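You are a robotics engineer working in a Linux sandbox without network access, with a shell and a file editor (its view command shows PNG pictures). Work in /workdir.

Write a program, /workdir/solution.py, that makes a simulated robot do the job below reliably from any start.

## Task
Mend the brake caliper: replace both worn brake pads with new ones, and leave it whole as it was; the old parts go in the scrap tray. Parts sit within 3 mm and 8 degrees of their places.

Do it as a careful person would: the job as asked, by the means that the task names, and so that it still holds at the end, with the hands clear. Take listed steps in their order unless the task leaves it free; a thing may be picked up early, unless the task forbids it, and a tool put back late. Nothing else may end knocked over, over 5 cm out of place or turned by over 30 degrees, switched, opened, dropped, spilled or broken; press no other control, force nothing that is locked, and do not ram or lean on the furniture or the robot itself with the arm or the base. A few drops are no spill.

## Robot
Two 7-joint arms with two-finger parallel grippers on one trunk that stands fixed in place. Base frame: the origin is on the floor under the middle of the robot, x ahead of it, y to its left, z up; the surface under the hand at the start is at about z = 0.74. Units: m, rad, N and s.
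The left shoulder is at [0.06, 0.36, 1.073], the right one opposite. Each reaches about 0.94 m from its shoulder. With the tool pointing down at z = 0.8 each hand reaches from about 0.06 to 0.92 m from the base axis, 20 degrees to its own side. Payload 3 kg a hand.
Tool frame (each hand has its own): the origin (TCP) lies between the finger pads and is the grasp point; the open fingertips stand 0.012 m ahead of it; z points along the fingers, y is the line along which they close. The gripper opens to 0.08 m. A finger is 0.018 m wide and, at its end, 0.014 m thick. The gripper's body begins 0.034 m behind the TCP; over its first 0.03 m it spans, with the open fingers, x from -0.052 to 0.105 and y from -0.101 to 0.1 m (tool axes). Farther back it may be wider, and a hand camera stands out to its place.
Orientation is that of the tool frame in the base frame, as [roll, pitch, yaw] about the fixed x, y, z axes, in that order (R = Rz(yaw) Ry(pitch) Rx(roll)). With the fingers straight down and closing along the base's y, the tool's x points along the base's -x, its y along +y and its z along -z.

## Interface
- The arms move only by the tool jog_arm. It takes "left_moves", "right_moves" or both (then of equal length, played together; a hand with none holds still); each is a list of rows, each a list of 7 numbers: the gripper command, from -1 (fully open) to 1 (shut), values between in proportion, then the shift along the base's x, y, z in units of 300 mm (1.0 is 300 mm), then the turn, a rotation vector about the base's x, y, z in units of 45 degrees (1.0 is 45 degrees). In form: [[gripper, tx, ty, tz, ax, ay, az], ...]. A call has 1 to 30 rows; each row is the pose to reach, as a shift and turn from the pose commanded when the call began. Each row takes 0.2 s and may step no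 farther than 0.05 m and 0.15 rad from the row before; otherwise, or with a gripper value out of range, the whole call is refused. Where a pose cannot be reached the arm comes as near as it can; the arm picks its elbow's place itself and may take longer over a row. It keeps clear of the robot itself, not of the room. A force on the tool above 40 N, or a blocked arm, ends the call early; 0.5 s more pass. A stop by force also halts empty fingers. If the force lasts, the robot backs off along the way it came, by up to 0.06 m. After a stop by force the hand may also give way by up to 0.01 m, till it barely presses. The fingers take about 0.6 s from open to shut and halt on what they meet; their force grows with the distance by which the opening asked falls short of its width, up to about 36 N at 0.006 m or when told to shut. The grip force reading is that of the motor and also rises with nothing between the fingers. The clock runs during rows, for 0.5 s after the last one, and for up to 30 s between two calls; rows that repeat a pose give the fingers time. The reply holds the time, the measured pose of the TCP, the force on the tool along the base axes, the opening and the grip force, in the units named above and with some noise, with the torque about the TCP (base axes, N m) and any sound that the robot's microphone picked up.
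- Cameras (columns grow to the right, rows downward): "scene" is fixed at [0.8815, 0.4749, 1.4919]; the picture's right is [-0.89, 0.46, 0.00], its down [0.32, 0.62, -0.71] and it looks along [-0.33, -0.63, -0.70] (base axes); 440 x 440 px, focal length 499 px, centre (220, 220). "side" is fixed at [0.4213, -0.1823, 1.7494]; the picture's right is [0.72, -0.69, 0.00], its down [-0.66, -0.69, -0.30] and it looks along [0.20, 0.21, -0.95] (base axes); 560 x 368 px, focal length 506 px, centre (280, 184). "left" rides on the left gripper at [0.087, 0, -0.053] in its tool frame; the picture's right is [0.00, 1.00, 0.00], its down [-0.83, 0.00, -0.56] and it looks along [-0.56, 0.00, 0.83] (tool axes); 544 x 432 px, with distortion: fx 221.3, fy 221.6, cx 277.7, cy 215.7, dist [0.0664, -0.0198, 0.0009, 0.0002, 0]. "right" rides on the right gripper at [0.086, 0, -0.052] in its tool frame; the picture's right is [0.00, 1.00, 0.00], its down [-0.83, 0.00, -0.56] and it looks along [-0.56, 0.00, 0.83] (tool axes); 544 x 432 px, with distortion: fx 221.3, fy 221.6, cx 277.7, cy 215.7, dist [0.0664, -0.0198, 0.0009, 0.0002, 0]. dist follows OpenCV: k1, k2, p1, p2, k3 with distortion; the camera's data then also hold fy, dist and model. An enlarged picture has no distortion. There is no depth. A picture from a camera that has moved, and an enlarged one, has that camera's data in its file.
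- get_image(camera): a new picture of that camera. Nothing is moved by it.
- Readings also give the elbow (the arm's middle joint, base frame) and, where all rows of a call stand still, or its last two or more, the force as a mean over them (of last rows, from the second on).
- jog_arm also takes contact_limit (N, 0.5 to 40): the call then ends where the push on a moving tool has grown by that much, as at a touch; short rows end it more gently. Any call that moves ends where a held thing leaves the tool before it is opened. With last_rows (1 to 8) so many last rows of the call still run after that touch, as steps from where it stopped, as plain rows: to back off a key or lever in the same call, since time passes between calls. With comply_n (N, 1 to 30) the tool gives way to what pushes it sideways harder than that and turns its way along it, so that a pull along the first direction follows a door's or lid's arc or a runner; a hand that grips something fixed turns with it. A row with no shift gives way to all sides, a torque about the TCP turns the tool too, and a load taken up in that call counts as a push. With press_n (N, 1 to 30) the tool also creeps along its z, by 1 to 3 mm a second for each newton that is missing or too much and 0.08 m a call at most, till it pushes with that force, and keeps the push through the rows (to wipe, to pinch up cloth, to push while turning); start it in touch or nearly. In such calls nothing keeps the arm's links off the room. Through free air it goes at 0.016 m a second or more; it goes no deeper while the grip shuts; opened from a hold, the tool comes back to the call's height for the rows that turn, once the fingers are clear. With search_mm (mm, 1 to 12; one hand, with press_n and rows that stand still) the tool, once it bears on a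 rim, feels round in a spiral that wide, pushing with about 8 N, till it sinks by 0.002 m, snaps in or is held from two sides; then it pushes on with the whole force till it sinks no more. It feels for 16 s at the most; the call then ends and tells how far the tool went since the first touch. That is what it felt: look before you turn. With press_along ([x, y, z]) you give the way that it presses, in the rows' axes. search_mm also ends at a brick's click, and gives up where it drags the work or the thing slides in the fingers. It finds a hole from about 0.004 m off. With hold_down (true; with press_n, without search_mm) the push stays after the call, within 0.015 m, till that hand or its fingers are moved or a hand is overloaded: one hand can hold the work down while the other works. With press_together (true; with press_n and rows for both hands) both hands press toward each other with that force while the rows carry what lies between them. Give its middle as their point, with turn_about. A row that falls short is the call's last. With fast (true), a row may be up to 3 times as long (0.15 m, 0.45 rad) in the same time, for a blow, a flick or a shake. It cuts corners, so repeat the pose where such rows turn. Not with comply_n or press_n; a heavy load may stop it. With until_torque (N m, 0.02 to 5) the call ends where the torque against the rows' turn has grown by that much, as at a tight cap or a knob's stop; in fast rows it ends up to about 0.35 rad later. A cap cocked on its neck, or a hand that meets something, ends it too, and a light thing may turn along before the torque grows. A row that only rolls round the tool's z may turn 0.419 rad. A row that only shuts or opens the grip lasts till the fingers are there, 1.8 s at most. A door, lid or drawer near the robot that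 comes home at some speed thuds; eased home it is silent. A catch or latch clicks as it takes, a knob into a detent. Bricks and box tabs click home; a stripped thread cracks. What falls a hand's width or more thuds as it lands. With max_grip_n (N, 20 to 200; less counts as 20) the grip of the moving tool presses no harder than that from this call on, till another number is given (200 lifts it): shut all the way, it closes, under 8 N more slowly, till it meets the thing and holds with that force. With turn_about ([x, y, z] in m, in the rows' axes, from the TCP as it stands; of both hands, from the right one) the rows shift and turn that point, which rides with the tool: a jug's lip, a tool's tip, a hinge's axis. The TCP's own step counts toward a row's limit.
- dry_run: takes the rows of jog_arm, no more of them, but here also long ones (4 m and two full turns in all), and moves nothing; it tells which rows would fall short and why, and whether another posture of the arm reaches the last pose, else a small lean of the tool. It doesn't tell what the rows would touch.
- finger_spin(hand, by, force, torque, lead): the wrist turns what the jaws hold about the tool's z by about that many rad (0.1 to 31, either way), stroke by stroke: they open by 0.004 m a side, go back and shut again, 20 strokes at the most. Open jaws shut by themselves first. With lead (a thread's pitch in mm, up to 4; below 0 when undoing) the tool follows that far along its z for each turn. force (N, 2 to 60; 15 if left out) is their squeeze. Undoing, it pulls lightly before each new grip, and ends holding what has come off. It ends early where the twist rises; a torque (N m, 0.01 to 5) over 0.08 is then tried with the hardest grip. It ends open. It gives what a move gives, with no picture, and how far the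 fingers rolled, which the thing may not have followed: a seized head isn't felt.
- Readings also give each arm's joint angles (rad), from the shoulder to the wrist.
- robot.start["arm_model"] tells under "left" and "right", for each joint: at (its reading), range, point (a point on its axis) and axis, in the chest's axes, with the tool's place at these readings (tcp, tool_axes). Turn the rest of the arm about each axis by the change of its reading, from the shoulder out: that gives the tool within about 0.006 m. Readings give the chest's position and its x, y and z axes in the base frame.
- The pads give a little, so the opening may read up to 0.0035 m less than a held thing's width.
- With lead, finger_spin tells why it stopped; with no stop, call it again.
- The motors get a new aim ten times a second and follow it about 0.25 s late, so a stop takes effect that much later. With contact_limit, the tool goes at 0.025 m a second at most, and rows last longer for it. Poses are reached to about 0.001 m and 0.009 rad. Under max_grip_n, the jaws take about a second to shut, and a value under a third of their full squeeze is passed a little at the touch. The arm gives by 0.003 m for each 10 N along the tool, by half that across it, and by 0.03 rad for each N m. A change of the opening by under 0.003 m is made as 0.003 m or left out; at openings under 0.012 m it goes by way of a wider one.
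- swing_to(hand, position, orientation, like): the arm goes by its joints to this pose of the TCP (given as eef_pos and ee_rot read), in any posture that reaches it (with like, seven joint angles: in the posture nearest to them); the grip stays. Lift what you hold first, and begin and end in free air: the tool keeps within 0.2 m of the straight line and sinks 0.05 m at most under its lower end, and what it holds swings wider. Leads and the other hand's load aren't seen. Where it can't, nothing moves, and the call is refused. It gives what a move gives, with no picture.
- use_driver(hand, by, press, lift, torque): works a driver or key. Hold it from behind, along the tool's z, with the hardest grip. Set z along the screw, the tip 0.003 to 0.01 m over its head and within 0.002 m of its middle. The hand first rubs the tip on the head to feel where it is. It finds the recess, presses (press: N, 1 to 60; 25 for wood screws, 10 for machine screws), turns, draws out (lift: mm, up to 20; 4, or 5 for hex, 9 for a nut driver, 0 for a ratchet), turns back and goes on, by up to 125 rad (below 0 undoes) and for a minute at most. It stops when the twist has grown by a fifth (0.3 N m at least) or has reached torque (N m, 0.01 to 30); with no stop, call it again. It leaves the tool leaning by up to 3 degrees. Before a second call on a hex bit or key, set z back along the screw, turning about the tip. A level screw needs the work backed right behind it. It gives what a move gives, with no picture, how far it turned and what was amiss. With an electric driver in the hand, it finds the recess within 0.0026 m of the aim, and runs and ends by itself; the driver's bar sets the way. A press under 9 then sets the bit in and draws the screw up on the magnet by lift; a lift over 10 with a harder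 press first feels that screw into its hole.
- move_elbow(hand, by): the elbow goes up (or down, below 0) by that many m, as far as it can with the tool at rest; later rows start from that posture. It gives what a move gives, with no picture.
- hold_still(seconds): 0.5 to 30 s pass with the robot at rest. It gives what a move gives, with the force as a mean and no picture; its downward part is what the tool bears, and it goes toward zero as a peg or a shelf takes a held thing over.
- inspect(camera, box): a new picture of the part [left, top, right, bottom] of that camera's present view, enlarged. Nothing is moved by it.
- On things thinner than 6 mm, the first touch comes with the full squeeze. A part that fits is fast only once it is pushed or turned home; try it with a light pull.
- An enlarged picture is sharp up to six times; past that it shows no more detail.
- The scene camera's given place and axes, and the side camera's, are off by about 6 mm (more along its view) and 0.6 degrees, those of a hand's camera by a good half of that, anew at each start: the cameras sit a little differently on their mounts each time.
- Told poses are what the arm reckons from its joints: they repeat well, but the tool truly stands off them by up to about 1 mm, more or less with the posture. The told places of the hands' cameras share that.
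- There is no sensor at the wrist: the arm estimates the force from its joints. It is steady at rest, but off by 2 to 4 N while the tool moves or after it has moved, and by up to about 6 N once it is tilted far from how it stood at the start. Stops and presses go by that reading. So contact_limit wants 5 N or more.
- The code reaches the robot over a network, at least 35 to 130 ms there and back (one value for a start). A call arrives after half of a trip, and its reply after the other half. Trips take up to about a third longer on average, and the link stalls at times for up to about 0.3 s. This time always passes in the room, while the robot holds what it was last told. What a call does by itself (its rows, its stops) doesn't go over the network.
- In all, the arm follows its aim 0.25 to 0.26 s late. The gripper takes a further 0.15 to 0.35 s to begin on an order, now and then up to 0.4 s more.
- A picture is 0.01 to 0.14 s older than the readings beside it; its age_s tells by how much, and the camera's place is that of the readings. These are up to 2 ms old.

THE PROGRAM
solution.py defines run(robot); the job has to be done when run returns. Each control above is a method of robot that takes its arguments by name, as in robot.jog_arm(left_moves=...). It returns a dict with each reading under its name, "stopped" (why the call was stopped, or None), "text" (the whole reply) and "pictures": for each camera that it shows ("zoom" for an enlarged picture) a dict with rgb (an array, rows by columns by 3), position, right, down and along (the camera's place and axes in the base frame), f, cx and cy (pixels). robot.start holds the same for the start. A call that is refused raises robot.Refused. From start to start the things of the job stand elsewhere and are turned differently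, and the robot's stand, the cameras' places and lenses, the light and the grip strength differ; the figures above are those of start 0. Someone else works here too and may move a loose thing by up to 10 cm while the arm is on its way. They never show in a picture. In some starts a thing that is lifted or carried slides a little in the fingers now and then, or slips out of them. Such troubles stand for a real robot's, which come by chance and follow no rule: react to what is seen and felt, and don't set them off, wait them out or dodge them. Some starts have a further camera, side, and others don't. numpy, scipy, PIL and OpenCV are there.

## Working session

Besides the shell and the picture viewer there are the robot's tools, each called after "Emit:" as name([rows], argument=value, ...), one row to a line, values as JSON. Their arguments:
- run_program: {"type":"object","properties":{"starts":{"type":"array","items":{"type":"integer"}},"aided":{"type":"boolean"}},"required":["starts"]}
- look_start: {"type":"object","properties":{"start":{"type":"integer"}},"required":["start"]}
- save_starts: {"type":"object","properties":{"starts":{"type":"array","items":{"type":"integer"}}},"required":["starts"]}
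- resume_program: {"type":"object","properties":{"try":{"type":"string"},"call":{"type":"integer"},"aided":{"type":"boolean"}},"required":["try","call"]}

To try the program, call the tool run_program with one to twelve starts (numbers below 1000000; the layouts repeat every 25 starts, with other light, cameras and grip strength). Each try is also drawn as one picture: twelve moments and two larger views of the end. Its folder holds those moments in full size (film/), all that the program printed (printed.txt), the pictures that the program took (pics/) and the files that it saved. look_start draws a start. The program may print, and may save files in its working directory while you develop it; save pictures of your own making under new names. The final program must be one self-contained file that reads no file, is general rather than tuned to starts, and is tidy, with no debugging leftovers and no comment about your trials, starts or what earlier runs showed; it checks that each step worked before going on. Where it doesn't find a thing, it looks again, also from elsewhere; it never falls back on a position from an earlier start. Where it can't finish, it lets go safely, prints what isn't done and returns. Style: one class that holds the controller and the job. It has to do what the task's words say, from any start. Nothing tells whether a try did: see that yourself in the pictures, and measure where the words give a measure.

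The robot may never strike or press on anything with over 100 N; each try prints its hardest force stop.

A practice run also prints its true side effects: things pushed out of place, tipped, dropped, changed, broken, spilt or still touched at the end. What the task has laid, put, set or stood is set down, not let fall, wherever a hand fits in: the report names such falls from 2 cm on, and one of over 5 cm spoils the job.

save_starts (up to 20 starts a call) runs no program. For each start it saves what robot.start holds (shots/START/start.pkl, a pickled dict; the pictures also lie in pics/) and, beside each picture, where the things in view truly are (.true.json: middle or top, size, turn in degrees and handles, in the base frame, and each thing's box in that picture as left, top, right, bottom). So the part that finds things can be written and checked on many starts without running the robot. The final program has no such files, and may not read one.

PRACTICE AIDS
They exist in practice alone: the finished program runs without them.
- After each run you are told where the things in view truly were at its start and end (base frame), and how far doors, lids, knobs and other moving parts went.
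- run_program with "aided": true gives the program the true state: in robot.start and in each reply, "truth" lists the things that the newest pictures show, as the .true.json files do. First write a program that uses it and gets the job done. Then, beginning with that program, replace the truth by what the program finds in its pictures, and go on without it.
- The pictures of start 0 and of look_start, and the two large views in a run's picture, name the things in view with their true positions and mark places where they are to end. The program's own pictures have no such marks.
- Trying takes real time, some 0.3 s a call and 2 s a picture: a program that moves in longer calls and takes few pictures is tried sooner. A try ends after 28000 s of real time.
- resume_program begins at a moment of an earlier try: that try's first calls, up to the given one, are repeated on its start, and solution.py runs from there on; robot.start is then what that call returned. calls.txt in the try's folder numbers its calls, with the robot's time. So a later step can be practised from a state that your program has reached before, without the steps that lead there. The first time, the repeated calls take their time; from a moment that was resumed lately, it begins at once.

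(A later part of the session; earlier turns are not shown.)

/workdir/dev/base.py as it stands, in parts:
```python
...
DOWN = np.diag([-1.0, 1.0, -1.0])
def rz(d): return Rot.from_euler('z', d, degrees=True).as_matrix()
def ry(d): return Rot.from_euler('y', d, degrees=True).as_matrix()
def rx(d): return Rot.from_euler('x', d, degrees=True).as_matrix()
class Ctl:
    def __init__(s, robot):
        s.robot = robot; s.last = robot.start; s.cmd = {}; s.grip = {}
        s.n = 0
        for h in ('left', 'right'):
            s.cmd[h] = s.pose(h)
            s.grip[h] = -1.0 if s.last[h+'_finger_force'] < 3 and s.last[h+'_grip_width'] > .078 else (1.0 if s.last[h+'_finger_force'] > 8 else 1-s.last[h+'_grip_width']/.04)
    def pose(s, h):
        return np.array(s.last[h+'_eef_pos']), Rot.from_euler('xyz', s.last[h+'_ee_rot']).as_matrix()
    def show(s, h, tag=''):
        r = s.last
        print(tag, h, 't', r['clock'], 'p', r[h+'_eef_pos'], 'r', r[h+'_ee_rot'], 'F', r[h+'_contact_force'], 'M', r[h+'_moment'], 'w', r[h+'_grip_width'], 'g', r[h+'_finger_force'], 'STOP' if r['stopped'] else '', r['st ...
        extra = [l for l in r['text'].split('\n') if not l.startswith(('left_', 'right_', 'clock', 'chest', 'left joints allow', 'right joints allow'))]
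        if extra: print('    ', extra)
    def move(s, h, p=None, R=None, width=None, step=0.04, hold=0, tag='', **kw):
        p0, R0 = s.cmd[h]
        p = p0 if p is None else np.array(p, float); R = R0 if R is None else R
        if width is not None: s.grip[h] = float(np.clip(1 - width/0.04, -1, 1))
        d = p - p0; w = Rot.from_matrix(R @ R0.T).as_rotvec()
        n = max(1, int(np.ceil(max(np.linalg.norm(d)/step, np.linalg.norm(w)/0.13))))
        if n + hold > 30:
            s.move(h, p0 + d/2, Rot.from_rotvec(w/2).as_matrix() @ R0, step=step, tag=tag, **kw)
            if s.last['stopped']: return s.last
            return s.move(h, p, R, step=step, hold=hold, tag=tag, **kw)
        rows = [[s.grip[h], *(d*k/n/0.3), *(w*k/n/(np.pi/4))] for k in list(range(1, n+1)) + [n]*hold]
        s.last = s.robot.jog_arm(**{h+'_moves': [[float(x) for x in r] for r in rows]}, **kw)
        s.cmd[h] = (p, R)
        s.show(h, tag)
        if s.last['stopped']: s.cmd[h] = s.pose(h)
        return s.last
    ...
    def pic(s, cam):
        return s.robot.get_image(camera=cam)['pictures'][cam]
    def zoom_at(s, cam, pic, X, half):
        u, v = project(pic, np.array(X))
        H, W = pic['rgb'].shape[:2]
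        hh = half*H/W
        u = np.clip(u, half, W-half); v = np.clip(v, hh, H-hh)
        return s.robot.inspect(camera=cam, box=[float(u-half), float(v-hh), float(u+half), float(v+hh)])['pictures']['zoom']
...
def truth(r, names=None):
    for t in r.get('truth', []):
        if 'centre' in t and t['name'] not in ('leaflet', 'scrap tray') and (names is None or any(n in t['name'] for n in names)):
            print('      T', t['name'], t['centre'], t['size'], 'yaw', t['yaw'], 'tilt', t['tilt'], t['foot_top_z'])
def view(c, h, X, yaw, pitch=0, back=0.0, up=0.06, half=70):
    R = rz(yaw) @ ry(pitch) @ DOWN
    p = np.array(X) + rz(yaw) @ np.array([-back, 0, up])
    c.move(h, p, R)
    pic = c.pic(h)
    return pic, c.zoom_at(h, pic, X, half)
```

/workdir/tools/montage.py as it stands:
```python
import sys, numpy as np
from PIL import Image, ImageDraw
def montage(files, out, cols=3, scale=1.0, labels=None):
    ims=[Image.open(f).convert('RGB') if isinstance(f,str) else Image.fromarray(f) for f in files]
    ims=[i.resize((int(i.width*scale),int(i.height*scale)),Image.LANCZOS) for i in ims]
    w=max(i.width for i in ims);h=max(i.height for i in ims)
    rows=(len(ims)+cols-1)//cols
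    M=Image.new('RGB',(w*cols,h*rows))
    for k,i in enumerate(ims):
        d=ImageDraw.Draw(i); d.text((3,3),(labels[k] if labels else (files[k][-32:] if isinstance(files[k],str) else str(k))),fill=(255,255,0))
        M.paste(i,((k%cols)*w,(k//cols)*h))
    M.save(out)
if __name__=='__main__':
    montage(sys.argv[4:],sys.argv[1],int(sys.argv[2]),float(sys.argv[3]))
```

Emit:
resume_program(try="runs/004_start0", call=21, aided=true)

```text
start 0: the program ran to its end; ended at 76 s after 54 calls; force stops 0; side effects: none; picture: runs/006_start0/film.png
truly, at the start (base frame, m): new brake pad middle [0.629, 0.209, 0.776], turned -90.0 degrees; new brake pad middle [0.629, 0.141, 0.776], turned -90.0 degrees; dust cover middle [0.655, -0.06, 0.828], turned -90.0 degrees; scrap tray top [0.645, -0.325, 0.744], turned -90.0 degrees; scrap tray middle [0.645, -0.325, 0.754], turned -90.0 degrees
truly, at the end (base frame, m): new brake pad middle [0.629, 0.209, 0.776], turned -90.0 degrees; new brake pad middle [0.629, 0.141, 0.776], turned -90.0 degrees; pad spring middle [0.555, 0.039, 0.746], turned -90.0 degrees; pad pin middle [0.534, -0.031, 0.745], turned -90.0 degrees; dust cover middle [0.505, -0.161, 0.758], turned -90.0 degrees; worn brake pad middle [0.646, -0.06, 0.8], turned -90.0 degrees; worn brake pad middle [0.664, -0.06, 0.8], turned 90.0 degrees; scrap tray top [0.645, -0.325, 0.744], turned -90.0 degrees; leaflet middle [0.916, -0.025, 0.873], turned -83.0 degrees; scrap tray middle [0.645, -0.325, 0.754], turned -90.0 degrees
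0596, 0.8299] r [-3.138, -0.005, -3.138] F [0.1, 0.0, -2.5] M [-0.1, 0.01, -0.28] w 0.0514 g 17.0   cmd-meas [ 0.2 -0.4  0.1]
lift right t 64.5 p [0.655, -0.0593, 0.8336] r [-3.138, -0.005, -3.138] F [0.1, 0.5, -0.9] M [-0.1, -0.02, -0.15] w 0.0514 g 16.7   cmd-meas [ 0.  -0.7  0.4]
lift right t 66.9 p [0.6547, -0.0599, 0.8607] r [-3.138, -0.005, -3.138] F [-0.4, -0.2, -0.2] M [0.09, 0.01, -0.23] w 0.0514 g 17.6   cmd-meas [ 0.3 -0.1  0.3]
      T pad spring [0.655, -0.06, 0.851] [0.052, 0.013, 0.013] yaw -90.0 tilt 0 [0.844, 0.857]
      T pad pin [0.534, -0.031, 0.745] [0.012, 0.012, 0.063] yaw -90.0 tilt 86 [0.736, 0.753]
      T worn brake pad [0.646, -0.06, 0.8] [0.044, 0.005, 0.057] yaw -90.0 tilt 0 [0.772, 0.829]
      T worn brake pad [0.664, -0.06, 0.8] [0.044, 0.005, 0.057] yaw 90.0 tilt 0 [0.772, 0.829]
 right t 68.5 p [0.5551, 0.04, 0.8597] r [-3.138, -0.005, -3.138] F [0.3, -0.4, -1.8] M [-0.09, -0.14, -0.19] w 0.0514 g 17.5   cmd-meas [-0.1  0.   0.3]
 right t 69.8 p [0.5544, 0.0402, 0.765] r [-3.14, -0.005, -3.138] F [-0.1, 0.0, -1.0] M [0.09, 0.06, -0.04] w 0.0514 g 17.1   cmd-meas [ 0.6 -0.2  0. ]
 right t 71.5 p [0.5553, 0.0398, 0.7563] r [-3.138, -0.005, -3.138] F [0.1, 0.3, -1.7] M [-0.21, -0.03, 0.09] w 0.0514 g 17.6   cmd-meas [-0.3  0.2 -0.8]
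 right t 72.5 p [0.5553, 0.0399, 0.7553] r [-3.138, -0.005, -3.138] F [0.4, 1.4, -1.3] M [-0.32, 0.02, -0.04] w 0.0664 g 0.1   cmd-meas [-0.3  0.1  0.2]
      T pad spring [0.555, 0.039, 0.746] [0.052, 0.013, 0.013] yaw -90.0 tilt 0 [0.74, 0.753]
      T pad pin [0.534, -0.031, 0.745] [0.012, 0.012, 0.063] yaw -90.0 tilt 86 [0.736, 0.753]
      T worn brake pad [0.646, -0.06, 0.8] [0.044, 0.005, 0.057] yaw -90.0 tilt 0 [0.772, 0.829]
      T worn brake pad [0.664, -0.06, 0.8] [0.044, 0.005, 0.057] yaw 90.0 tilt 0 [0.772, 0.829]
 right t 73.9 p [0.5542, 0.0397, 0.86] r [-3.138, -0.005, -3.138] F [-0.1, 1.2, -2.1] M [-0.41, 0.11, -0.12] w 0.0664 g 0.0   cmd-meas [0.8 0.3 0. ]
 right t 75.5 p [0.6544, -0.0607, 0.8598] r [3.14, -0.005, -3.138] F [-0.3, -0.5, -1.8] M [-0.05, 0.05, -0.09] w 0.037 g 0.0   cmd-meas [0.6 0.7 0.2]
      T pad spring [0.555, 0.039, 0.746] [0.052, 0.013, 0.013] yaw -90.0 tilt 0 [0.74, 0.753]
      T pad pin [0.534, -0.031, 0.745] [0.012, 0.012, 0.063] yaw -90.0 tilt 86 [0.736, 0.753]
      T worn brake pad [0.646, -0.06, 0.8] [0.044, 0.005, 0.057] yaw -90.0 tilt 0 [0.772, 0.829]
      T worn brake pad [0.664, -0.06, 0.8] [0.044, 0.005, 0.057] yaw 90.0 tilt 0 [0.772, 0.829]
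```

```bash
cd /workdir && grep -v "T worn" runs/006_start0/printed.txt | cut -c1-200 | head -50; python3 tools/montage.py pics/m.png 4 0.8 $(ls runs/006_start0/pics/*zoom.png)
```

```text
 right t 31.2 p [0.6203, -0.0596, 0.8502] r [3.14, 0.005, -3.14] F [-1.6, 0.5, -0.8] M [-0.15, -0.26, -0.13] w 0.0448 g 0.0   cmd-meas [ 0.2 -0.4 -0.2]
settle right t 32.0 p [0.6207, -0.0604, 0.8504] r [-3.14, -0.003, -3.14] F [-1.2, 0.3, -0.9] M [-0.14, -0.22, -0.17] w 0.0168 g 0.0   cmd-meas [ 0.   0.  -0.6]
      T pad spring [0.655, -0.06, 0.816] [0.052, 0.013, 0.013] yaw -90.0 tilt 0 [0.81, 0.823]
      T pad pin [0.649, -0.06, 0.819] [0.012, 0.012, 0.063] yaw -90.0 tilt 90 [0.813, 0.825]
 right t 33.8 p [0.6205, -0.0596, 0.8253] r [-3.14, -0.007, -3.14] F [-0.2, 1.5, 0.1] M [-0.14, 0.0, -0.12] w 0.0167 g 0.0   cmd-meas [ 0.  -0.4 -0.3]
      T pad spring [0.655, -0.06, 0.816] [0.052, 0.013, 0.013] yaw -90.0 tilt 0 [0.81, 0.823]
      T pad pin [0.649, -0.06, 0.819] [0.012, 0.012, 0.063] yaw -90.0 tilt 90 [0.813, 0.825]
grip right t 35.2 p [0.6205, -0.0594, 0.8254] r [-3.14, -0.005, -3.14] F [-0.4, 1.7, -0.6] M [-0.13, -0.03, -0.14] w 0.0106 g 36.4   cmd-meas [ 0.  -0.6 -0.4]
      T pad spring [0.655, -0.06, 0.816] [0.052, 0.013, 0.013] yaw -90.0 tilt 0 [0.81, 0.823]
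      T pad pin [0.649, -0.06, 0.819] [0.012, 0.012, 0.063] yaw -90.0 tilt 90 [0.813, 0.825]
pull right t 36.6 p [0.6204, -0.0595, 0.8254] r [-3.14, -0.005, -3.136] F [1.7, 3.6, -0.6] M [-0.12, -0.02, -0.08] w 0.0106 g 36.1   cmd-meas [-0.9 -0.5 -0.4]
pull right t 37.8 p [0.6204, -0.0595, 0.8254] r [-3.142, -0.005, -3.138] F [4.2, 3.4, -0.6] M [-0.11, 0.0, -0.09] w 0.0106 g 36.2   cmd-meas [-1.9 -0.5 -0.4]
pull right t 39.0 p [0.6192, -0.0596, 0.8253] r [-3.142, -0.003, -3.138] F [7.4, 3.9, -0.9] M [-0.1, -0.03, -0.02] w 0.0106 g 36.2   cmd-meas [-2.7 -0.4 -0.3]
pull right t 40.4 p [0.6165, -0.0598, 0.8256] r [-3.142, -0.003, -3.138] F [6.4, 2.4, -1.4] M [-0.05, -0.09, -0.08] w 0.0106 g 36.4   cmd-meas [-3.  -0.2 -0.6]
pull right t 42.0 p [0.6087, -0.0597, 0.8256] r [-3.142, 0.0, -3.14] F [7.4, 3.3, -0.5] M [-0.28, -0.05, -0.28] w 0.0106 g 35.9   cmd-meas [-3.2 -0.3 -0.6]
pull right t 44.2 p [0.5907, -0.0599, 0.8254] r [-3.14, -0.003, -3.138] F [-1.0, 0.5, 0.2] M [0.01, -0.04, -0.05] w 0.0106 g 36.0   cmd-meas [-0.2 -0.1 -0.4]
     ['heard: pop']
pull right t 46.4 p [0.576, -0.0603, 0.8247] r [-3.14, -0.007, -3.138] F [-0.7, 1.6, -0.8] M [-0.03, 0.06, 0.03] w 0.0106 g 35.5   cmd-meas [-0.5  0.3  0.3]
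      T pad spring [0.655, -0.06, 0.816] [0.052, 0.013, 0.013] yaw -90.0 tilt 0 [0.81, 0.823]
      T pad pin [0.604, -0.06, 0.819] [0.012, 0.012, 0.063] yaw -89.0 tilt 90 [0.813, 0.825]
pull right t 48.8 p [0.5606, -0.0597, 0.8247] r [-3.14, -0.007, -3.14] F [0.5, 0.8, -1.3] M [0.14, 0.12, -0.27] w 0.0106 g 36.2   cmd-meas [-0.1 -0.3  0.3]
      T pad spring [0.655, -0.06, 0.816] [0.052, 0.013, 0.013] yaw -90.0 tilt 0 [0.81, 0.823]
      T pad pin [0.589, -0.06, 0.819] [0.012, 0.012, 0.063] yaw -89.0 tilt 90 [0.813, 0.825]
 right t 50.0 p [0.5045, -0.0295, 0.8253] r [-3.14, -0.005, -3.14] F [1.4, 0.4, -1.0] M [-0.12, 0.03, -0.15] w 0.0106 g 36.2   cmd-meas [ 0.5 -0.5 -0.3]
 right t 51.0 p [0.505, -0.0292, 0.7605] r [-3.14, -0.005, -3.14] F [-0.9, 0.9, -0.3] M [-0.01, -0.23, -0.11] w 0.0106 g 35.8   cmd-meas [ 0.  -0.8 -0.5]
 right t 52.4 p [0.5049, -0.0302, 0.7528] r [-3.14, -0.007, -3.14] F [0.9, 1.1, -0.1] M [-0.17, 0.0, 0.1] w 0.0106 g 36.0   cmd-meas [ 0.1  0.2 -0.3]
      T pad spring [0.655, -0.06, 0.816] [0.052, 0.013, 0.013] yaw -90.0 tilt 0 [0.81, 0.823]
      T pad pin [0.534, -0.031, 0.747] [0.012, 0.012, 0.063] yaw -90.0 tilt 90 [0.741, 0.753]
 right t 53.8 p [0.505, -0.0302, 0.7528] r [-3.14, -0.007, -3.14] F [0.9, 1.0, -0.2] M [-0.17, 0.0, 0.1] w 0.0246 g 0.1   cmd-meas [ 0.   0.2 -0.3]
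      T pad spring [0.655, -0.06, 0.816] [0.052, 0.013, 0.013] yaw -90.0 tilt 0 [0.81, 0.823]
      T pad pin [0.534, -0.031, 0.745] [0.012, 0.012, 0.063] yaw -90.0 tilt 86 [0.736, 0.753]
 right t 55.2 p [0.505, -0.0306, 0.8601] r [-3.14, -0.005, -3.14] F [0.1, 1.1, -2.0] M [-0.19, 0.01, -0.11] w 0.0246 g 0.1   cmd-meas [ 0.   0.6 -0.1]
 right t 56.7 p [0.6552, -0.0604, 0.8597] r [-3.138, -0.007, -3.139] F [-0.2, -0.4, -0.6] M [0.12, 0.01, -0.08] w 0.0664 g 0.1   cmd-meas [-0.2  0.4  0.3]
 right t 58.7 p [0.655, -0.0597, 0.8262] r [-3.138, -0.005, -3.138] F [-0.4, 0.2, -0.8] M [-0.2, -0.06, 0.06] w 0.0664 g 0.1   cmd-meas [ 0.  -0.3 -0.2]
      T pad spring [0.655, -0.06, 0.816] [0.052, 0.013, 0.013] yaw -90.0 tilt 0 [0.81, 0.823]
      T pad pin [0.534, -0.031, 0.745] [0.012, 0.012, 0.063] yaw -90.0 tilt 86 [0.736, 0.753]
grip right t 60.5 p [0.6549, -0.0596, 0.8261] r [-3.138, -0.005, -3.138] F [-0.4, 0.1, -0.8] M [-0.2, -0.06, 0.06] w 0.0514 g 16.8   cmd-meas [ 0.1 -0.4 -0.1]
      T pad spring [0.655, -0.06, 0.816] [0.052, 0.013, 0.013] yaw -90.0 tilt 0 [0.81, 0.823]
      T pad pin [0.534, -0.031, 0.745] [0.012, 0.012, 0.063] yaw -90.0 tilt 86 [0.736, 0.753]
lift right t 61.9 p [0.6549, -0.0595, 0.8281] r [-3.138, -0.005, -3.138] F [-0.1, 0.0, -2.1] M [-0.08, -0.09, -0.21] w 0.0514 g 17.1   cmd-meas [ 0.1 -0.5 -0.1]
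lift right t 63.1 p [0.6548, -0.0596, 0.8299] r [-3.138, -0.005, -3.138] F [0.1, 0.0, -2.5] M [-0.1, 0.01, -0.28] w 0.0514 g 17.0   cmd-meas [ 0.2 -0.4  0.1]
lift right t 64.5 p [0.655, -0.0593, 0.8336] r [-3.138, -0.005, -3.138] F [0.1, 0.5, -0.9] M [-0.1, -0.02, -0.15] w 0.0514 g 16.7   cmd-meas [ 0.  -0.7  0.4]
lift right t 66.9 p [0.6547, -0.0599, 0.8607] r [-3.138, -0.005, -3.138] F [-0.4, -0.2, -0.2] M [0.09, 0.01, -0.23] w 0.0514 g 17.6   cmd-meas [ 0.3 -0.1  0.3]
      T pad spring [0.655, -0.06, 0.851] [0.052, 0.013, 0.013] yaw -90.0 tilt 0 [0.844, 0.857]
      T pad pin [0.534, -0.031, 0.745] [0.012, 0.012, 0.063] yaw -90.0 tilt 86 [0.736, 0.753]
 right t 68.5 p [0.5551, 0.04, 0.8597] r [-3.138, -0.005, -3.138] F [0.3, -0.4, -1.8] M [-0.09, -0.14, -0.19] w 0.0514 g 17.5   cmd-meas [-0.1  0.   0.3]
 right t 69.8 p [0.5544, 0.0402, 0.765] r [-3.14, -0.005, -3.138] F [-0.1, 0.0, -1.0] M [0.09, 0.06, -0.04] w 0.0514 g 17.1   cmd-meas [ 0.6 -0.2  0. ]
 right t 71.5 p [0.5553, 0.0398, 0.7563] r [-3.138, -0.005, -3.138] F [0.1, 0.3, -1.7] M [-0.21, -0.03, 0.09] w 0.0514 g 17.6   cmd-meas [-0.3  0.2 -0.8]
 right t 72.5 p [0.5553, 0.0399, 0.7553] r [-3.138, -0.005, -3.138] F [0.4, 1.4, -1.3] M [-0.32, 0.02, -0.04] w 0.0664 g 0.1   cmd-meas [-0.3  0.1  0.2]
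      T pad spring [0.555, 0.039, 0.746] [0.052, 0.013, 0.013] yaw -90.0 tilt 0 [0.74, 0.753]
```

View /workdir/pics/m.png

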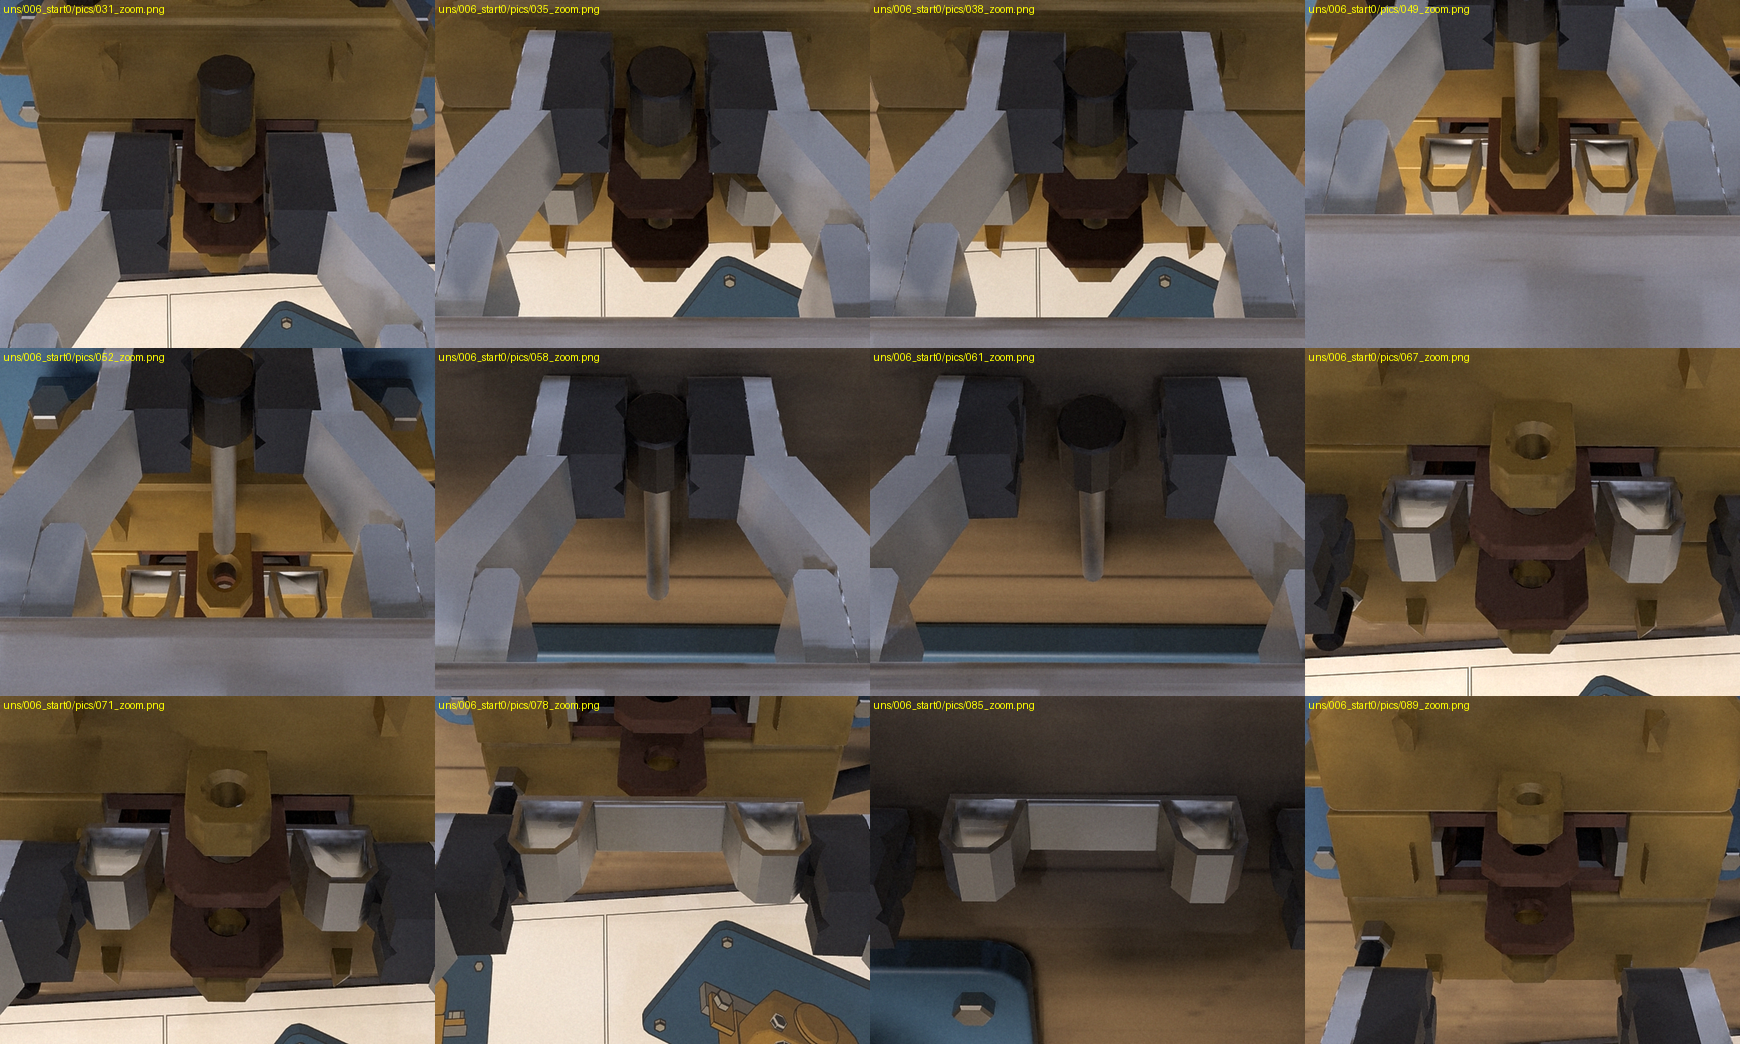

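```bash
cd /workdir && tail -3 runs/006_start0/calls.txt && cat > solution.py <<'EOF'
import sys, os
sys.path.insert(0, '/workdir/dev')
from base import *
def run(robot):
    c = Ctl(robot)
    C = np.array([0.655, -0.06, 0.81])
    h = 'right'
    def look(X=C, half=80):
        r = robot.get_image(camera=h); truth(r, ['worn'])
        c.zoom_at(h, r['pictures'][h], X, half)
    for k, s in enumerate((-1, 1)):
        P = C + [s*0.00975, 0, 0]
        c.move(h, P + [0, 0, 0.05], DOWN, width=0.03, hold=3)
        c.move(h, P + [0, 0, 0.0155], step=0.005, contact_limit=8)
        c.move(h, width=0, max_grip_n=200, tag='grip')
        look()
        for dz in (0.002, 0.005, 0.01, 0.02, 0.06):
            c.move(h, P + [0, 0, 0.0155+dz], step=0.004, hold=2, tag='lift')
        look(P + [0, 0, 0.05], 100)
        c.move(h, P + [0, 0, 0.1])
        p = c.pic('left'); c.zoom_at('left', p, P + [0, 0, 0.08], 45)
        T = np.array([0.645, -0.325 + s*0.035, 0.744])
        c.move(h, T + [0, 0, 0.12])
        c.move(h, T + [-0.03, 0, 0.10], ry(-40) @ DOWN)
        c.move(h, T + [-0.03, 0, 0.05])
        c.move(h, T + [-0.03, 0, 0.035], step=0.003, contact_limit=5)
        look(T, 120)
        c.move(h, width=0.03)
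        look(T, 120)
        c.move(h, T + [-0.03, 0, 0.14])
        c.move(h, T + [0, 0, 0.14], DOWN)
    view(c, 'right', C, 0, 0, -0.06, 0.06, half=100)
    view(c, 'right', C, 0, 0, -0.087, 0.06, half=70)
    view(c, 'right', C, 0, 0, 0.0, 0.045, half=70)
    view(c, 'right', C, 90, 0, -0.06, 0.06, half=100)
    view(c, 'right', C, 90, 0, 0.0, 0.045, half=70)
    view(c, 'right', C, 0, 0, 0.0, 0.06, half=70)
EOF
```

```text
73 75.5 s jog_arm
74 75.6 s get_image
75 75.7 s inspect
```

Emit:
resume_program(try="runs/006_start0", call=73, aided=true)

```text
start 0: the program ran to its end; ended at 143 s after 70 calls; force stops 0; side effects: none; picture: runs/007_start0/film.png
truly, at the start (base frame, m): new brake pad middle [0.629, 0.209, 0.776], turned -90.0 degrees; new brake pad middle [0.629, 0.141, 0.776], turned -90.0 degrees; dust cover middle [0.655, -0.06, 0.828], turned -90.0 degrees; scrap tray top [0.645, -0.325, 0.744], turned -90.0 degrees; scrap tray middle [0.645, -0.325, 0.754], turned -90.0 degrees
truly, at the end (base frame, m): new brake pad middle [0.629, 0.209, 0.776], turned -90.0 degrees; new brake pad middle [0.629, 0.141, 0.776], turned -90.0 degrees; pad spring middle [0.555, 0.039, 0.746], turned -90.0 degrees; pad pin middle [0.534, -0.031, 0.745], turned -90.0 degrees; dust cover middle [0.505, -0.161, 0.758], turned -90.0 degrees; worn brake pad middle [0.607, -0.359, 0.759], turned -90.0 degrees; worn brake pad middle [0.664, -0.06, 0.8], turned 90.0 degrees; scrap tray top [0.645, -0.325, 0.744], turned -90.0 degrees; leaflet middle [0.916, -0.025, 0.873], turned -83.0 degrees; scrap tray middle [0.645, -0.325, 0.754], turned -90.0 degrees
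14] F [0.2, 0.4, -1.4] M [-0.05, 0.32, 0.03] w 0.0 g 24.9   cmd-meas [ -1.65  -0.8  -50.6 ]
 right t 120.0 p [0.6474, -0.2878, 0.9152] r [-3.134, -0.007, 3.14] F [-0.3, -0.6, -1.4] M [0.02, -0.05, 0.02] w 0.0 g 25.3   cmd-meas [ -2.4  -2.2 -51.2]
 right t 121.8 p [0.6165, -0.2883, 0.8945] r [-3.141, 0.688, 3.142] F [-1.4, 0.9, -1.2] M [-0.05, -0.01, -0.04] w 0.0 g 25.4   cmd-meas [ -1.5  -1.7 -50.5]
 right t 123.6 p [0.6165, -0.2891, 0.8458] r [-3.136, 0.689, -3.14] F [-1.9, -0.2, -1.2] M [0.05, -0.21, -0.04] w 0.0 g 25.5   cmd-meas [ -1.5  -0.9 -51.8]
 right t 125.4 p [0.6161, -0.2888, 0.8299] r [-3.136, 0.688, -3.14] F [-3.5, 0.1, -0.6] M [0.16, -0.3, -0.01] w 0.0 g 25.4   cmd-meas [ -1.1  -1.2 -50.9]
      T worn brake pad [0.607, -0.359, 0.759] [0.044, 0.005, 0.057] yaw -90.0 tilt 64 [0.744, 0.773]
      T worn brake pad [0.664, -0.06, 0.8] [0.044, 0.005, 0.057] yaw 90.0 tilt 0 [0.772, 0.829]
 right t 126.8 p [0.6163, -0.2888, 0.8301] r [-3.136, 0.688, -3.14] F [-3.2, 0.4, -0.6] M [0.1, -0.28, -0.04] w 0.03 g 0.1   cmd-meas [ -1.3  -1.2 -51.1]
      T worn brake pad [0.607, -0.359, 0.759] [0.044, 0.005, 0.057] yaw -90.0 tilt 64 [0.744, 0.773]
      T worn brake pad [0.664, -0.06, 0.8] [0.044, 0.005, 0.057] yaw 90.0 tilt 0 [0.772, 0.829]
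 right t 128.2 p [0.6167, -0.289, 0.935] r [-3.136, 0.686, -3.138] F [-1.4, 0.0, -1.1] M [0.01, -0.19, -0.24] w 0.03 g 0.0   cmd-meas [ -1.7  -1.  -51. ]
 right t 130.0 p [0.6463, -0.2895, 0.9354] r [3.14, -0.007, -3.14] F [-1.8, 0.8, -0.9] M [-0.16, -0.22, -0.2] w 0.03 g 0.1   cmd-meas [ -1.3  -0.5 -51.4]
 right t 132.0 p [0.7167, -0.0592, 0.9209] r [-3.135, -0.01, 3.14] F [0.0, -1.0, -0.2] M [0.13, -0.07, -0.11] w 0.03 g 0.1   cmd-meas [ -1.7  -0.8 -50.9]
 right t 133.2 p [0.7431, -0.059, 0.9208] r [-3.136, -0.009, 3.14] F [-0.4, 0.1, -1.3] M [-0.07, -0.28, -0.08] w 0.03 g 0.1   cmd-meas [ -1.1  -1.  -50.8]
 right t 134.5 p [0.6568, -0.0595, 0.9067] r [-3.138, -0.005, 3.14] F [0.1, -0.3, -1.2] M [-0.06, -0.05, -0.14] w 0.03 g 0.0   cmd-meas [ -1.8  -0.5 -51.7]
 right t 137.9 p [0.6572, 0.0002, 0.9213] r [-3.138, -0.011, -1.575] F [-0.1, 1.3, -0.8] M [-0.16, -0.09, -0.1] w 0.03 g 0.1   cmd-meas [ -2.2  -0.2 -51.3]
 right t 139.1 p [0.6561, -0.0585, 0.9059] r [-3.138, -0.009, -1.576] F [-0.9, 0.7, -1.0] M [-0.18, 0.08, -0.06] w 0.03 g 0.0   cmd-meas [ -1.1  -1.5 -50.9]
 right t 142.5 p [0.656, -0.0587, 0.9211] r [3.14, -0.008, 3.14] F [-0.1, 0.2, -1.7] M [-0.08, -0.17, -0.05] w 0.03 g 0.1   cmd-meas [ -1.   -1.3 -51.1]
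```

```bash
cd /workdir && cat runs/007_start0/printed.txt | cut -c1-330 | head -42; python3 tools/montage.py pics/m.png 4 0.8 $(ls runs/007_start0/pics/*zoom.png | head -8)
```

```text
 right t 76.9 p [0.6455, -0.059, 0.8599] r [-3.14, 0.003, 3.136] F [1.3, 0.6, -1.9] M [-0.08, 0.11, -0.08] w 0.03 g 0.1   cmd-meas [-0.25 -1.    0.1 ]
 right t 78.9 p [0.646, -0.0594, 0.8256] r [-3.14, 0.003, 3.136] F [0.7, 2.0, -0.3] M [-0.3, 0.06, -0.22] w 0.03 g 0.0   cmd-meas [-0.75 -0.6  -0.1 ]
grip right t 80.1 p [0.6459, -0.0594, 0.8256] r [-3.14, 0.003, 3.136] F [0.8, 2.1, -0.3] M [-0.29, 0.07, -0.21] w 0.0195 g 36.0   cmd-meas [-0.65 -0.6  -0.1 ]
      T worn brake pad [0.646, -0.06, 0.8] [0.044, 0.005, 0.057] yaw -90.0 tilt 0 [0.772, 0.829]
      T worn brake pad [0.664, -0.06, 0.8] [0.044, 0.005, 0.057] yaw 90.0 tilt 0 [0.772, 0.829]
lift right t 81.5 p [0.6457, -0.0592, 0.8276] r [-3.14, 0.003, 3.136] F [1.0, 0.5, -0.8] M [-0.15, 0.02, -0.12] w 0.0195 g 36.3   cmd-meas [-0.45 -0.8  -0.1 ]
lift right t 82.7 p [0.6459, -0.0593, 0.8304] r [-3.14, 0.003, 3.136] F [-0.4, 1.1, -2.6] M [-0.07, 0.0, -0.34] w 0.0195 g 36.8   cmd-meas [-0.65 -0.7   0.1 ]
lift right t 84.1 p [0.6456, -0.0592, 0.8356] r [-3.14, 0.003, 3.136] F [-0.2, 0.6, -1.9] M [-0.06, 0.09, -0.39] w 0.0195 g 36.0   cmd-meas [-0.35 -0.8  -0.1 ]
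lift right t 85.7 p [0.6457, -0.0594, 0.8452] r [-3.14, 0.003, 3.136] F [-0.2, -0.2, -1.7] M [-0.04, 0.06, -0.22] w 0.0195 g 35.8   cmd-meas [-0.45 -0.6   0.3 ]
lift right t 88.9 p [0.646, -0.059, 0.8859] r [-3.14, 0.003, 3.136] F [0.5, 0.3, -1.0] M [-0.16, 0.02, 0.08] w 0.0195 g 36.2   cmd-meas [-0.75 -1.   -0.4 ]
      T worn brake pad [0.646, -0.059, 0.861] [0.044, 0.005, 0.057] yaw -90.0 tilt 0 [0.832, 0.889]
      T worn brake pad [0.664, -0.06, 0.8] [0.044, 0.005, 0.057] yaw 90.0 tilt 0 [0.772, 0.829]
 right t 89.9 p [0.6455, -0.059, 0.9094] r [-3.14, 0.003, 3.136] F [0.2, 0.5, -2.0] M [-0.03, 0.12, -0.07] w 0.0195 g 35.8   cmd-meas [-0.25 -1.    0.6 ]
 right t 92.3 p [0.646, -0.3585, 0.8644] r [-3.136, 0.002, 3.138] F [-1.4, 0.9, -2.4] M [-0.09, -0.21, -0.1] w 0.0195 g 36.1   cmd-meas [-1.  -1.5 -0.4]
 right t 94.3 p [0.6154, -0.3585, 0.8441] r [-3.142, 0.698, 3.138] F [-1.5, 0.1, -2.3] M [0.12, -0.12, -0.08] w 0.0195 g 36.2   cmd-meas [-0.4 -1.5 -0.1]
 right t 95.2 p [0.6162, -0.3588, 0.8345] r [3.14, 0.698, 3.138] F [-2.2, 0.5, -1.3] M [-0.05, -0.04, -0.14] w 0.0195 g 35.9   cmd-meas [ -1.2  -1.2 -40.5]
     ['right hand out of reach, approached as far as the arm can: row 1 (row 1: joint 6 at its end (1 is at the shoulder); short by 0.015 m and 0.0 rad)']
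 right t 96.5 p [0.6163, -0.3592, 0.8299] r [3.138, 0.691, 3.135] F [-1.5, 0.9, -2.0] M [-0.05, -0.01, -0.03] w 0.0195 g 35.7   cmd-meas [ -1.3  -0.8 -50.9]
     ['right hand out of reach, approached as far as the arm can: row 3 (row 3: joint 6 at its end (1 is at the shoulder); short by 0.003 m and 0.0 rad)']
      T worn brake pad [0.632, -0.359, 0.81] [0.044, 0.005, 0.057] yaw -90.0 tilt 39 [0.787, 0.834]
      T worn brake pad [0.664, -0.06, 0.8] [0.044, 0.005, 0.057] yaw 90.0 tilt 0 [0.772, 0.829]
 right t 97.9 p [0.6166, -0.359, 0.8302] r [3.137, 0.689, 3.135] F [-1.7, 0.2, -1.2] M [-0.03, 0.0, 0.0] w 0.0304 g 0.0   cmd-meas [ -1.6  -1.  -51.2]
      T worn brake pad [0.607, -0.359, 0.759] [0.044, 0.005, 0.057] yaw -90.0 tilt 64 [0.744, 0.773]
      T worn brake pad [0.664, -0.06, 0.8] [0.044, 0.005, 0.057] yaw 90.0 tilt 0 [0.772, 0.829]
 right t 99.3 p [0.6166, -0.3591, 0.9345] r [3.136, 0.688, 3.135] F [-1.9, 0.7, -1.4] M [-0.13, -0.26, -0.02] w 0.0304 g 0.0   cmd-meas [ -1.6  -0.9 -50.5]
 right t 101.1 p [0.6465, -0.3588, 0.9349] r [-3.14, -0.005, 3.142] F [-1.3, 0.3, -1.4] M [-0.01, -0.09, 0.07] w 0.0304 g 0.0   cmd-meas [ -1.5  -1.2 -50.9]
 right t 104.0 p [0.6665, -0.0591, 0.9111] r [-3.134, -0.007, 3.138] F [-0.5, 0.7, -1.1] M [-0.13, -0.06, -0.02] w 0.0304 g 0.0   cmd-meas [ -1.75  -0.9  -51.1 ]
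 right t 106.0 p [0.6667, -0.0589, 0.8766] r [-3.134, -0.009, 3.14] F [0.1, 0.4, -0.2] M [0.06, 0.08, -0.15] w 0.0304 g 0.0   cmd-meas [ -1.95  -1.1  -51.1 ]
grip right t 107.4 p [0.6667, -0.0588, 0.8767] r [-3.134, -0.009, 3.14] F [0.1, 0.4, -0.2] M [0.05, 0.08, -0.16] w 0.0 g 25.3   cmd-meas [ -1.95  -1.2  -51.2 ]
      T worn brake pad [0.607, -0.359, 0.759] [0.044, 0.005, 0.057] yaw -90.0 tilt 64 [0.744, 0.773]
      T worn brake pad [0.664, -0.06, 0.8] [0.044, 0.005, 0.057] yaw 90.0 tilt 0 [0.772, 0.829]
lift right t 108.8 p [0.6669, -0.059, 0.8781] r [-3.134, -0.007, 3.14] F [0.7, 0.8, -0.4] M [-0.05, 0.23, -0.15] w 0.0 g 25.8   cmd-meas [ -2.15  -1.   -50.6 ]
lift right t 109.9 p [0.6668, -0.0593, 0.8813] r [-3.134, -0.007, 3.14] F [0.0, 0.5, -1.8] M [-0.12, 0.08, -0.11] w 0.0 g 25.0   cmd-meas [ -2.05  -0.7  -50.8 ]
lift right t 111.5 p [0.6667, -0.0591, 0.8866] r [-3.134, -0.007, 3.14] F [-0.3, 0.0, -1.7] M [-0.28, -0.12, -0.16] w 0.0 g 24.9   cmd-meas [ -1.95  -0.9  -51.1 ]
lift right t 113.1 p [0.6666, -0.059, 0.8963] r [-3.134, -0.009, 3.14] F [-0.1, 0.3, -1.2] M [-0.06, -0.03, -0.15] w 0.0 g 25.2   cmd-meas [ -1.85  -1.   -50.8 ]
lift right t 116.3 p [0.6663, -0.0588, 0.936] r [-3.134, -0.009, 3.14] F [0.2, 0.4, -2.2] M [-0.02, -0.09, -0.2] w 0.0 g 24.6   cmd-meas [ -1.55  -1.2  -50.5 ]
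      T worn brake pad [0.607, -0.359, 0.759] [0.044, 0.005, 0.057] yaw -90.0 tilt 64 [0.744, 0.773]
      T worn brake pad [0.664, -0.06, 0.8] [0.044, 0.005, 0.057] yaw 90.0 tilt 0 [0.772, 0.829]
 right t 117.3 p [0.6664, -0.0592, 0.9606] r [-3.134, -0.009, 3.14] F [0.2, 0.4, -1.4] M [-0.05, 0.32, 0.03] w 0.0 g 24.9   cmd-meas [ -1.65  -0.8  -50.6 ]
 right t 120.0 p [0.6474, -0.2878, 0.9152] r [-3.134, -0.007, 3.14] F [-0.3, -0.6, -1.4] M [0.02, -0.05, 0.02] w 0.0 g 25.3   cmd-meas [ -2.4  -2.2 -51.2]
 right t 121.8 p [0.6165, -0.2883, 0.8945] r [-3.141, 0.688, 3.142] F [-1.4, 0.9, -1.2] M [-0.05, -0.01, -0.04] w 0.0 g 25.4   cmd-meas [ -1.5  -1.7 -50.5]
 right t 123.6 p [0.6165, -0.2891, 0.8458] r [-3.136, 0.689, -3.14] F [-1.9, -0.2, -1.2] M [0.05, -0.21, -0.04] w 0.0 g 25.5   cmd-meas [ -1.5  -0.9 -51.8]
```

View /workdir/pics/m.png

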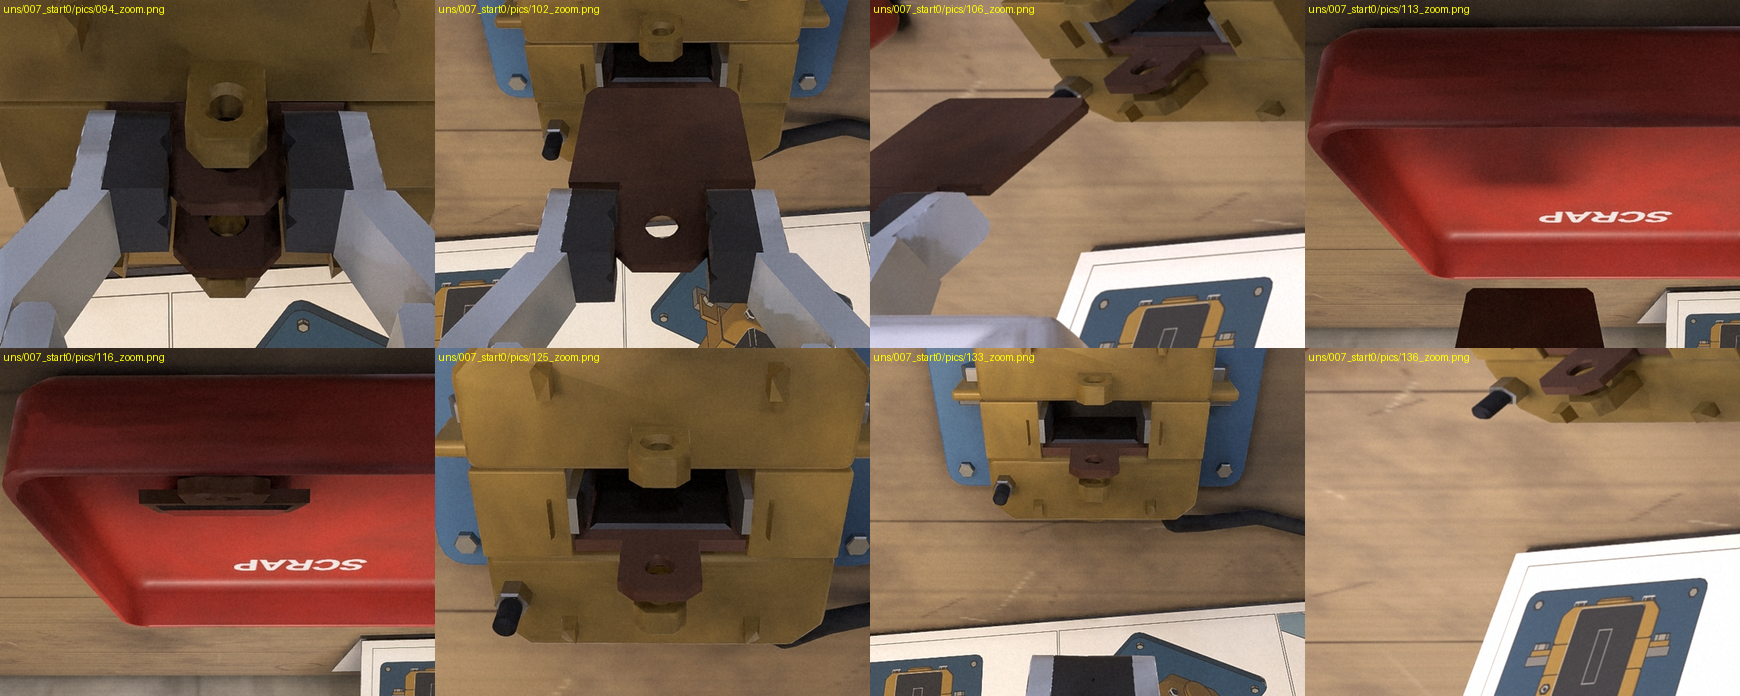

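```bash
cd /workdir && python3 - <<'EOF'
s=open('dev/base.py').read()
s=s.replace("if s.last['stopped']: s.cmd[h] = s.pose(h)","if s.last['stopped'] or 'out of reach' in s.last['text']: s.cmd[h] = s.pose(h)")
s=s.replace("'cmd-meas'","'q', r[h+'_joint angles'] if s.verbose else '', 'cmd-meas'")
s=s.replace("class Ctl:\n","class Ctl:\n    verbose = False\n")
s+='''
def dry(c, h, poses):
    p0, R0 = c.cmd[h]
    rows = [[c.grip[h], *((np.array(p)-p0)/0.3), *(Rot.from_matrix(R @ R0.T).as_rotvec()/(np.pi/4))] for p, R in poses]
    r = c.robot.dry_run(**{h+'_moves': [[float(x) for x in r] for r in rows]})
    return r
'''
open('dev/base.py','w').write(s)
EOF
cat > solution.py <<'EOF'
import sys, os
sys.path.insert(0, '/workdir/dev')
from base import *
def run(robot):
    c = Ctl(robot); c.verbose = True
    for h, pts in (('right', [(0.765,0.04),(0.765,0.09),(0.815,0.04),(0.815,0.14),(0.715,0.14),(0.58,0.36),(0.63,0.36),(0.73,0.31)]), ('left', [(0.765,-0.01),(0.765,-0.06),(0.765,-0.11),(0.815,-0.11),(0.6,-0.29),(0.745,-0.24)])):
        for x, y in pts:
            r = dry(c, h, [([x, y, 0.95], DOWN), ([x, y, 0.9], DOWN), ([x, y, 0.825], DOWN)])
            print(h, x, y, {k: v for k, v in r.items() if k in ('text',)})
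    print(r.keys())
    h = 'right'
    for x, y in ((0.595, -0.325), (0.595, -0.175), (0.745, -0.275), (0.745,-0.175)):
        for nm, R in (('fw30', ry(-30)@DOWN), ('bk45', ry(45)@DOWN), ('bk60', ry(60)@DOWN), ('y90bk60', rz(90)@ry(60)@DOWN), ('y-90bk60', rz(-90)@ry(60)@DOWN), ('y180bk60', rz(179)@ry(60)@DOWN)):
            r = dry(c, h, [([x, y, 0.95], DOWN), ([x, y, 0.9], R), ([x, y, 0.78], R)])
            print(h, x, y, nm, r['text'])
    c.move(h, [0.615, -0.36, 0.85], ry(-40)@DOWN)
    c.move(h, [0.615, -0.36, 0.80], ry(-40)@DOWN)
EOF
```

```text
(no output)
```

Emit:
run_program(starts=[0], aided=true)

```text
start 0: the program ran to its end; ended at 7 s after 40 calls; force stops 0; side effects: none; picture: runs/008_start0/film.png
truly, at the start (base frame, m): new brake pad middle [0.629, 0.209, 0.776], turned -90.0 degrees; new brake pad middle [0.629, 0.141, 0.776], turned -90.0 degrees; dust cover middle [0.655, -0.06, 0.828], turned -90.0 degrees; scrap tray top [0.645, -0.325, 0.744], turned -90.0 degrees; scrap tray middle [0.645, -0.325, 0.754], turned -90.0 degrees
truly, at the end (base frame, m): new brake pad middle [0.629, 0.209, 0.776], turned -90.0 degrees; new brake pad middle [0.629, 0.141, 0.776], turned -90.0 degrees; dust cover middle [0.655, -0.06, 0.828], turned -90.0 degrees; scrap tray top [0.645, -0.325, 0.744], turned -90.0 degrees; scrap tray middle [0.645, -0.325, 0.754], turned -90.0 degrees; yellow plug middle [0.597, -0.645, 0.746], turned -180.0 degrees; leaflet middle [0.916, -0.025, 0.873], turned -83.0 degrees
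 every row is in reach
right 0.595 -0.325 bk45 every row is in reach
right 0.595 -0.325 bk60 every row is in reach
right 0.595 -0.325 y90bk60 every row is in reach
right 0.595 -0.325 y-90bk60 every row is in reach
right 0.595 -0.325 y180bk60 right hand would fall short: row 3 (row 3: joint 5 at its end (1 is at the shoulder); short by 0.08 m and 0.0 rad; no clear posture reaches the last pose from here; it does with the tool turned by [0.14, 0.0, 0.227] rad about the base axes)
right 0.595 -0.175 fw30 every row is in reach
right 0.595 -0.175 bk45 every row is in reach
right 0.595 -0.175 bk60 every row is in reach
right 0.595 -0.175 y90bk60 every row is in reach
right 0.595 -0.175 y-90bk60 every row is in reach
right 0.595 -0.175 y180bk60 every row is in reach
right 0.745 -0.275 fw30 every row is in reach
right 0.745 -0.275 bk45 right hand would fall short: row 2, 3 (row 2: the arm is stretched; short by 0.016 m and 0.262 rad; no clear posture reaches the last pose from here; it does with the tool turned by [0.0, -0.524, 0.0] rad about the base axes)
right 0.745 -0.275 bk60 right hand would fall short: row 2, 3 (row 2: the arm is stretched; short by 0.025 m and 0.524 rad; no clear posture reaches the last pose from here)
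right 0.745 -0.275 y90bk60 every row is in reach
right 0.745 -0.275 y-90bk60 every row is in reach
right 0.745 -0.275 y180bk60 every row is in reach
right 0.745 -0.175 fw30 every row is in reach
right 0.745 -0.175 bk45 right hand would fall short: row 2, 3 (row 2: the arm is stretched; short by 0.022 m and 0.349 rad; no clear posture reaches the last pose from here)
right 0.745 -0.175 bk60 right hand would fall short: row 2, 3 (row 2: the arm is stretched; short by 0.028 m and 0.611 rad; no clear posture reaches the last pose from here)
right 0.745 -0.175 y90bk60 every row is in reach
right 0.745 -0.175 y-90bk60 every row is in reach
right 0.745 -0.175 y180bk60 every row is in reach
 right t 5.7 p [0.6153, -0.36, 0.8504] r [-3.14, 0.697, -3.14] F [-1.8, 0.5, -1.7] M [-0.11, -0.14, 0.06] w 0.0799 g 0.0   q [0.199, 0.473, -0.241, 2.52, -0.18, -0.548, 0.211] cmd-meas [-0.3  0.  -0.4]
 right t 6.5 p [0.6159, -0.3601, 0.8351] r [-3.138, 0.698, -3.142] F [-1.7, 0.4, -0.5] M [-0.04, -0.16, -0.06] w 0.0799 g 0.0   q [0.073, 0.513, -0.084, 2.506, -0.054, -0.576, 0.072] cmd-meas [ -0.9   0.1 -35.1]
     ['right hand out of reach, approached as far as the arm can: row 1 (row 1: joint 6 at its end (1 is at the shoulder); short by 0.01 m and 0.0 rad)']
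```

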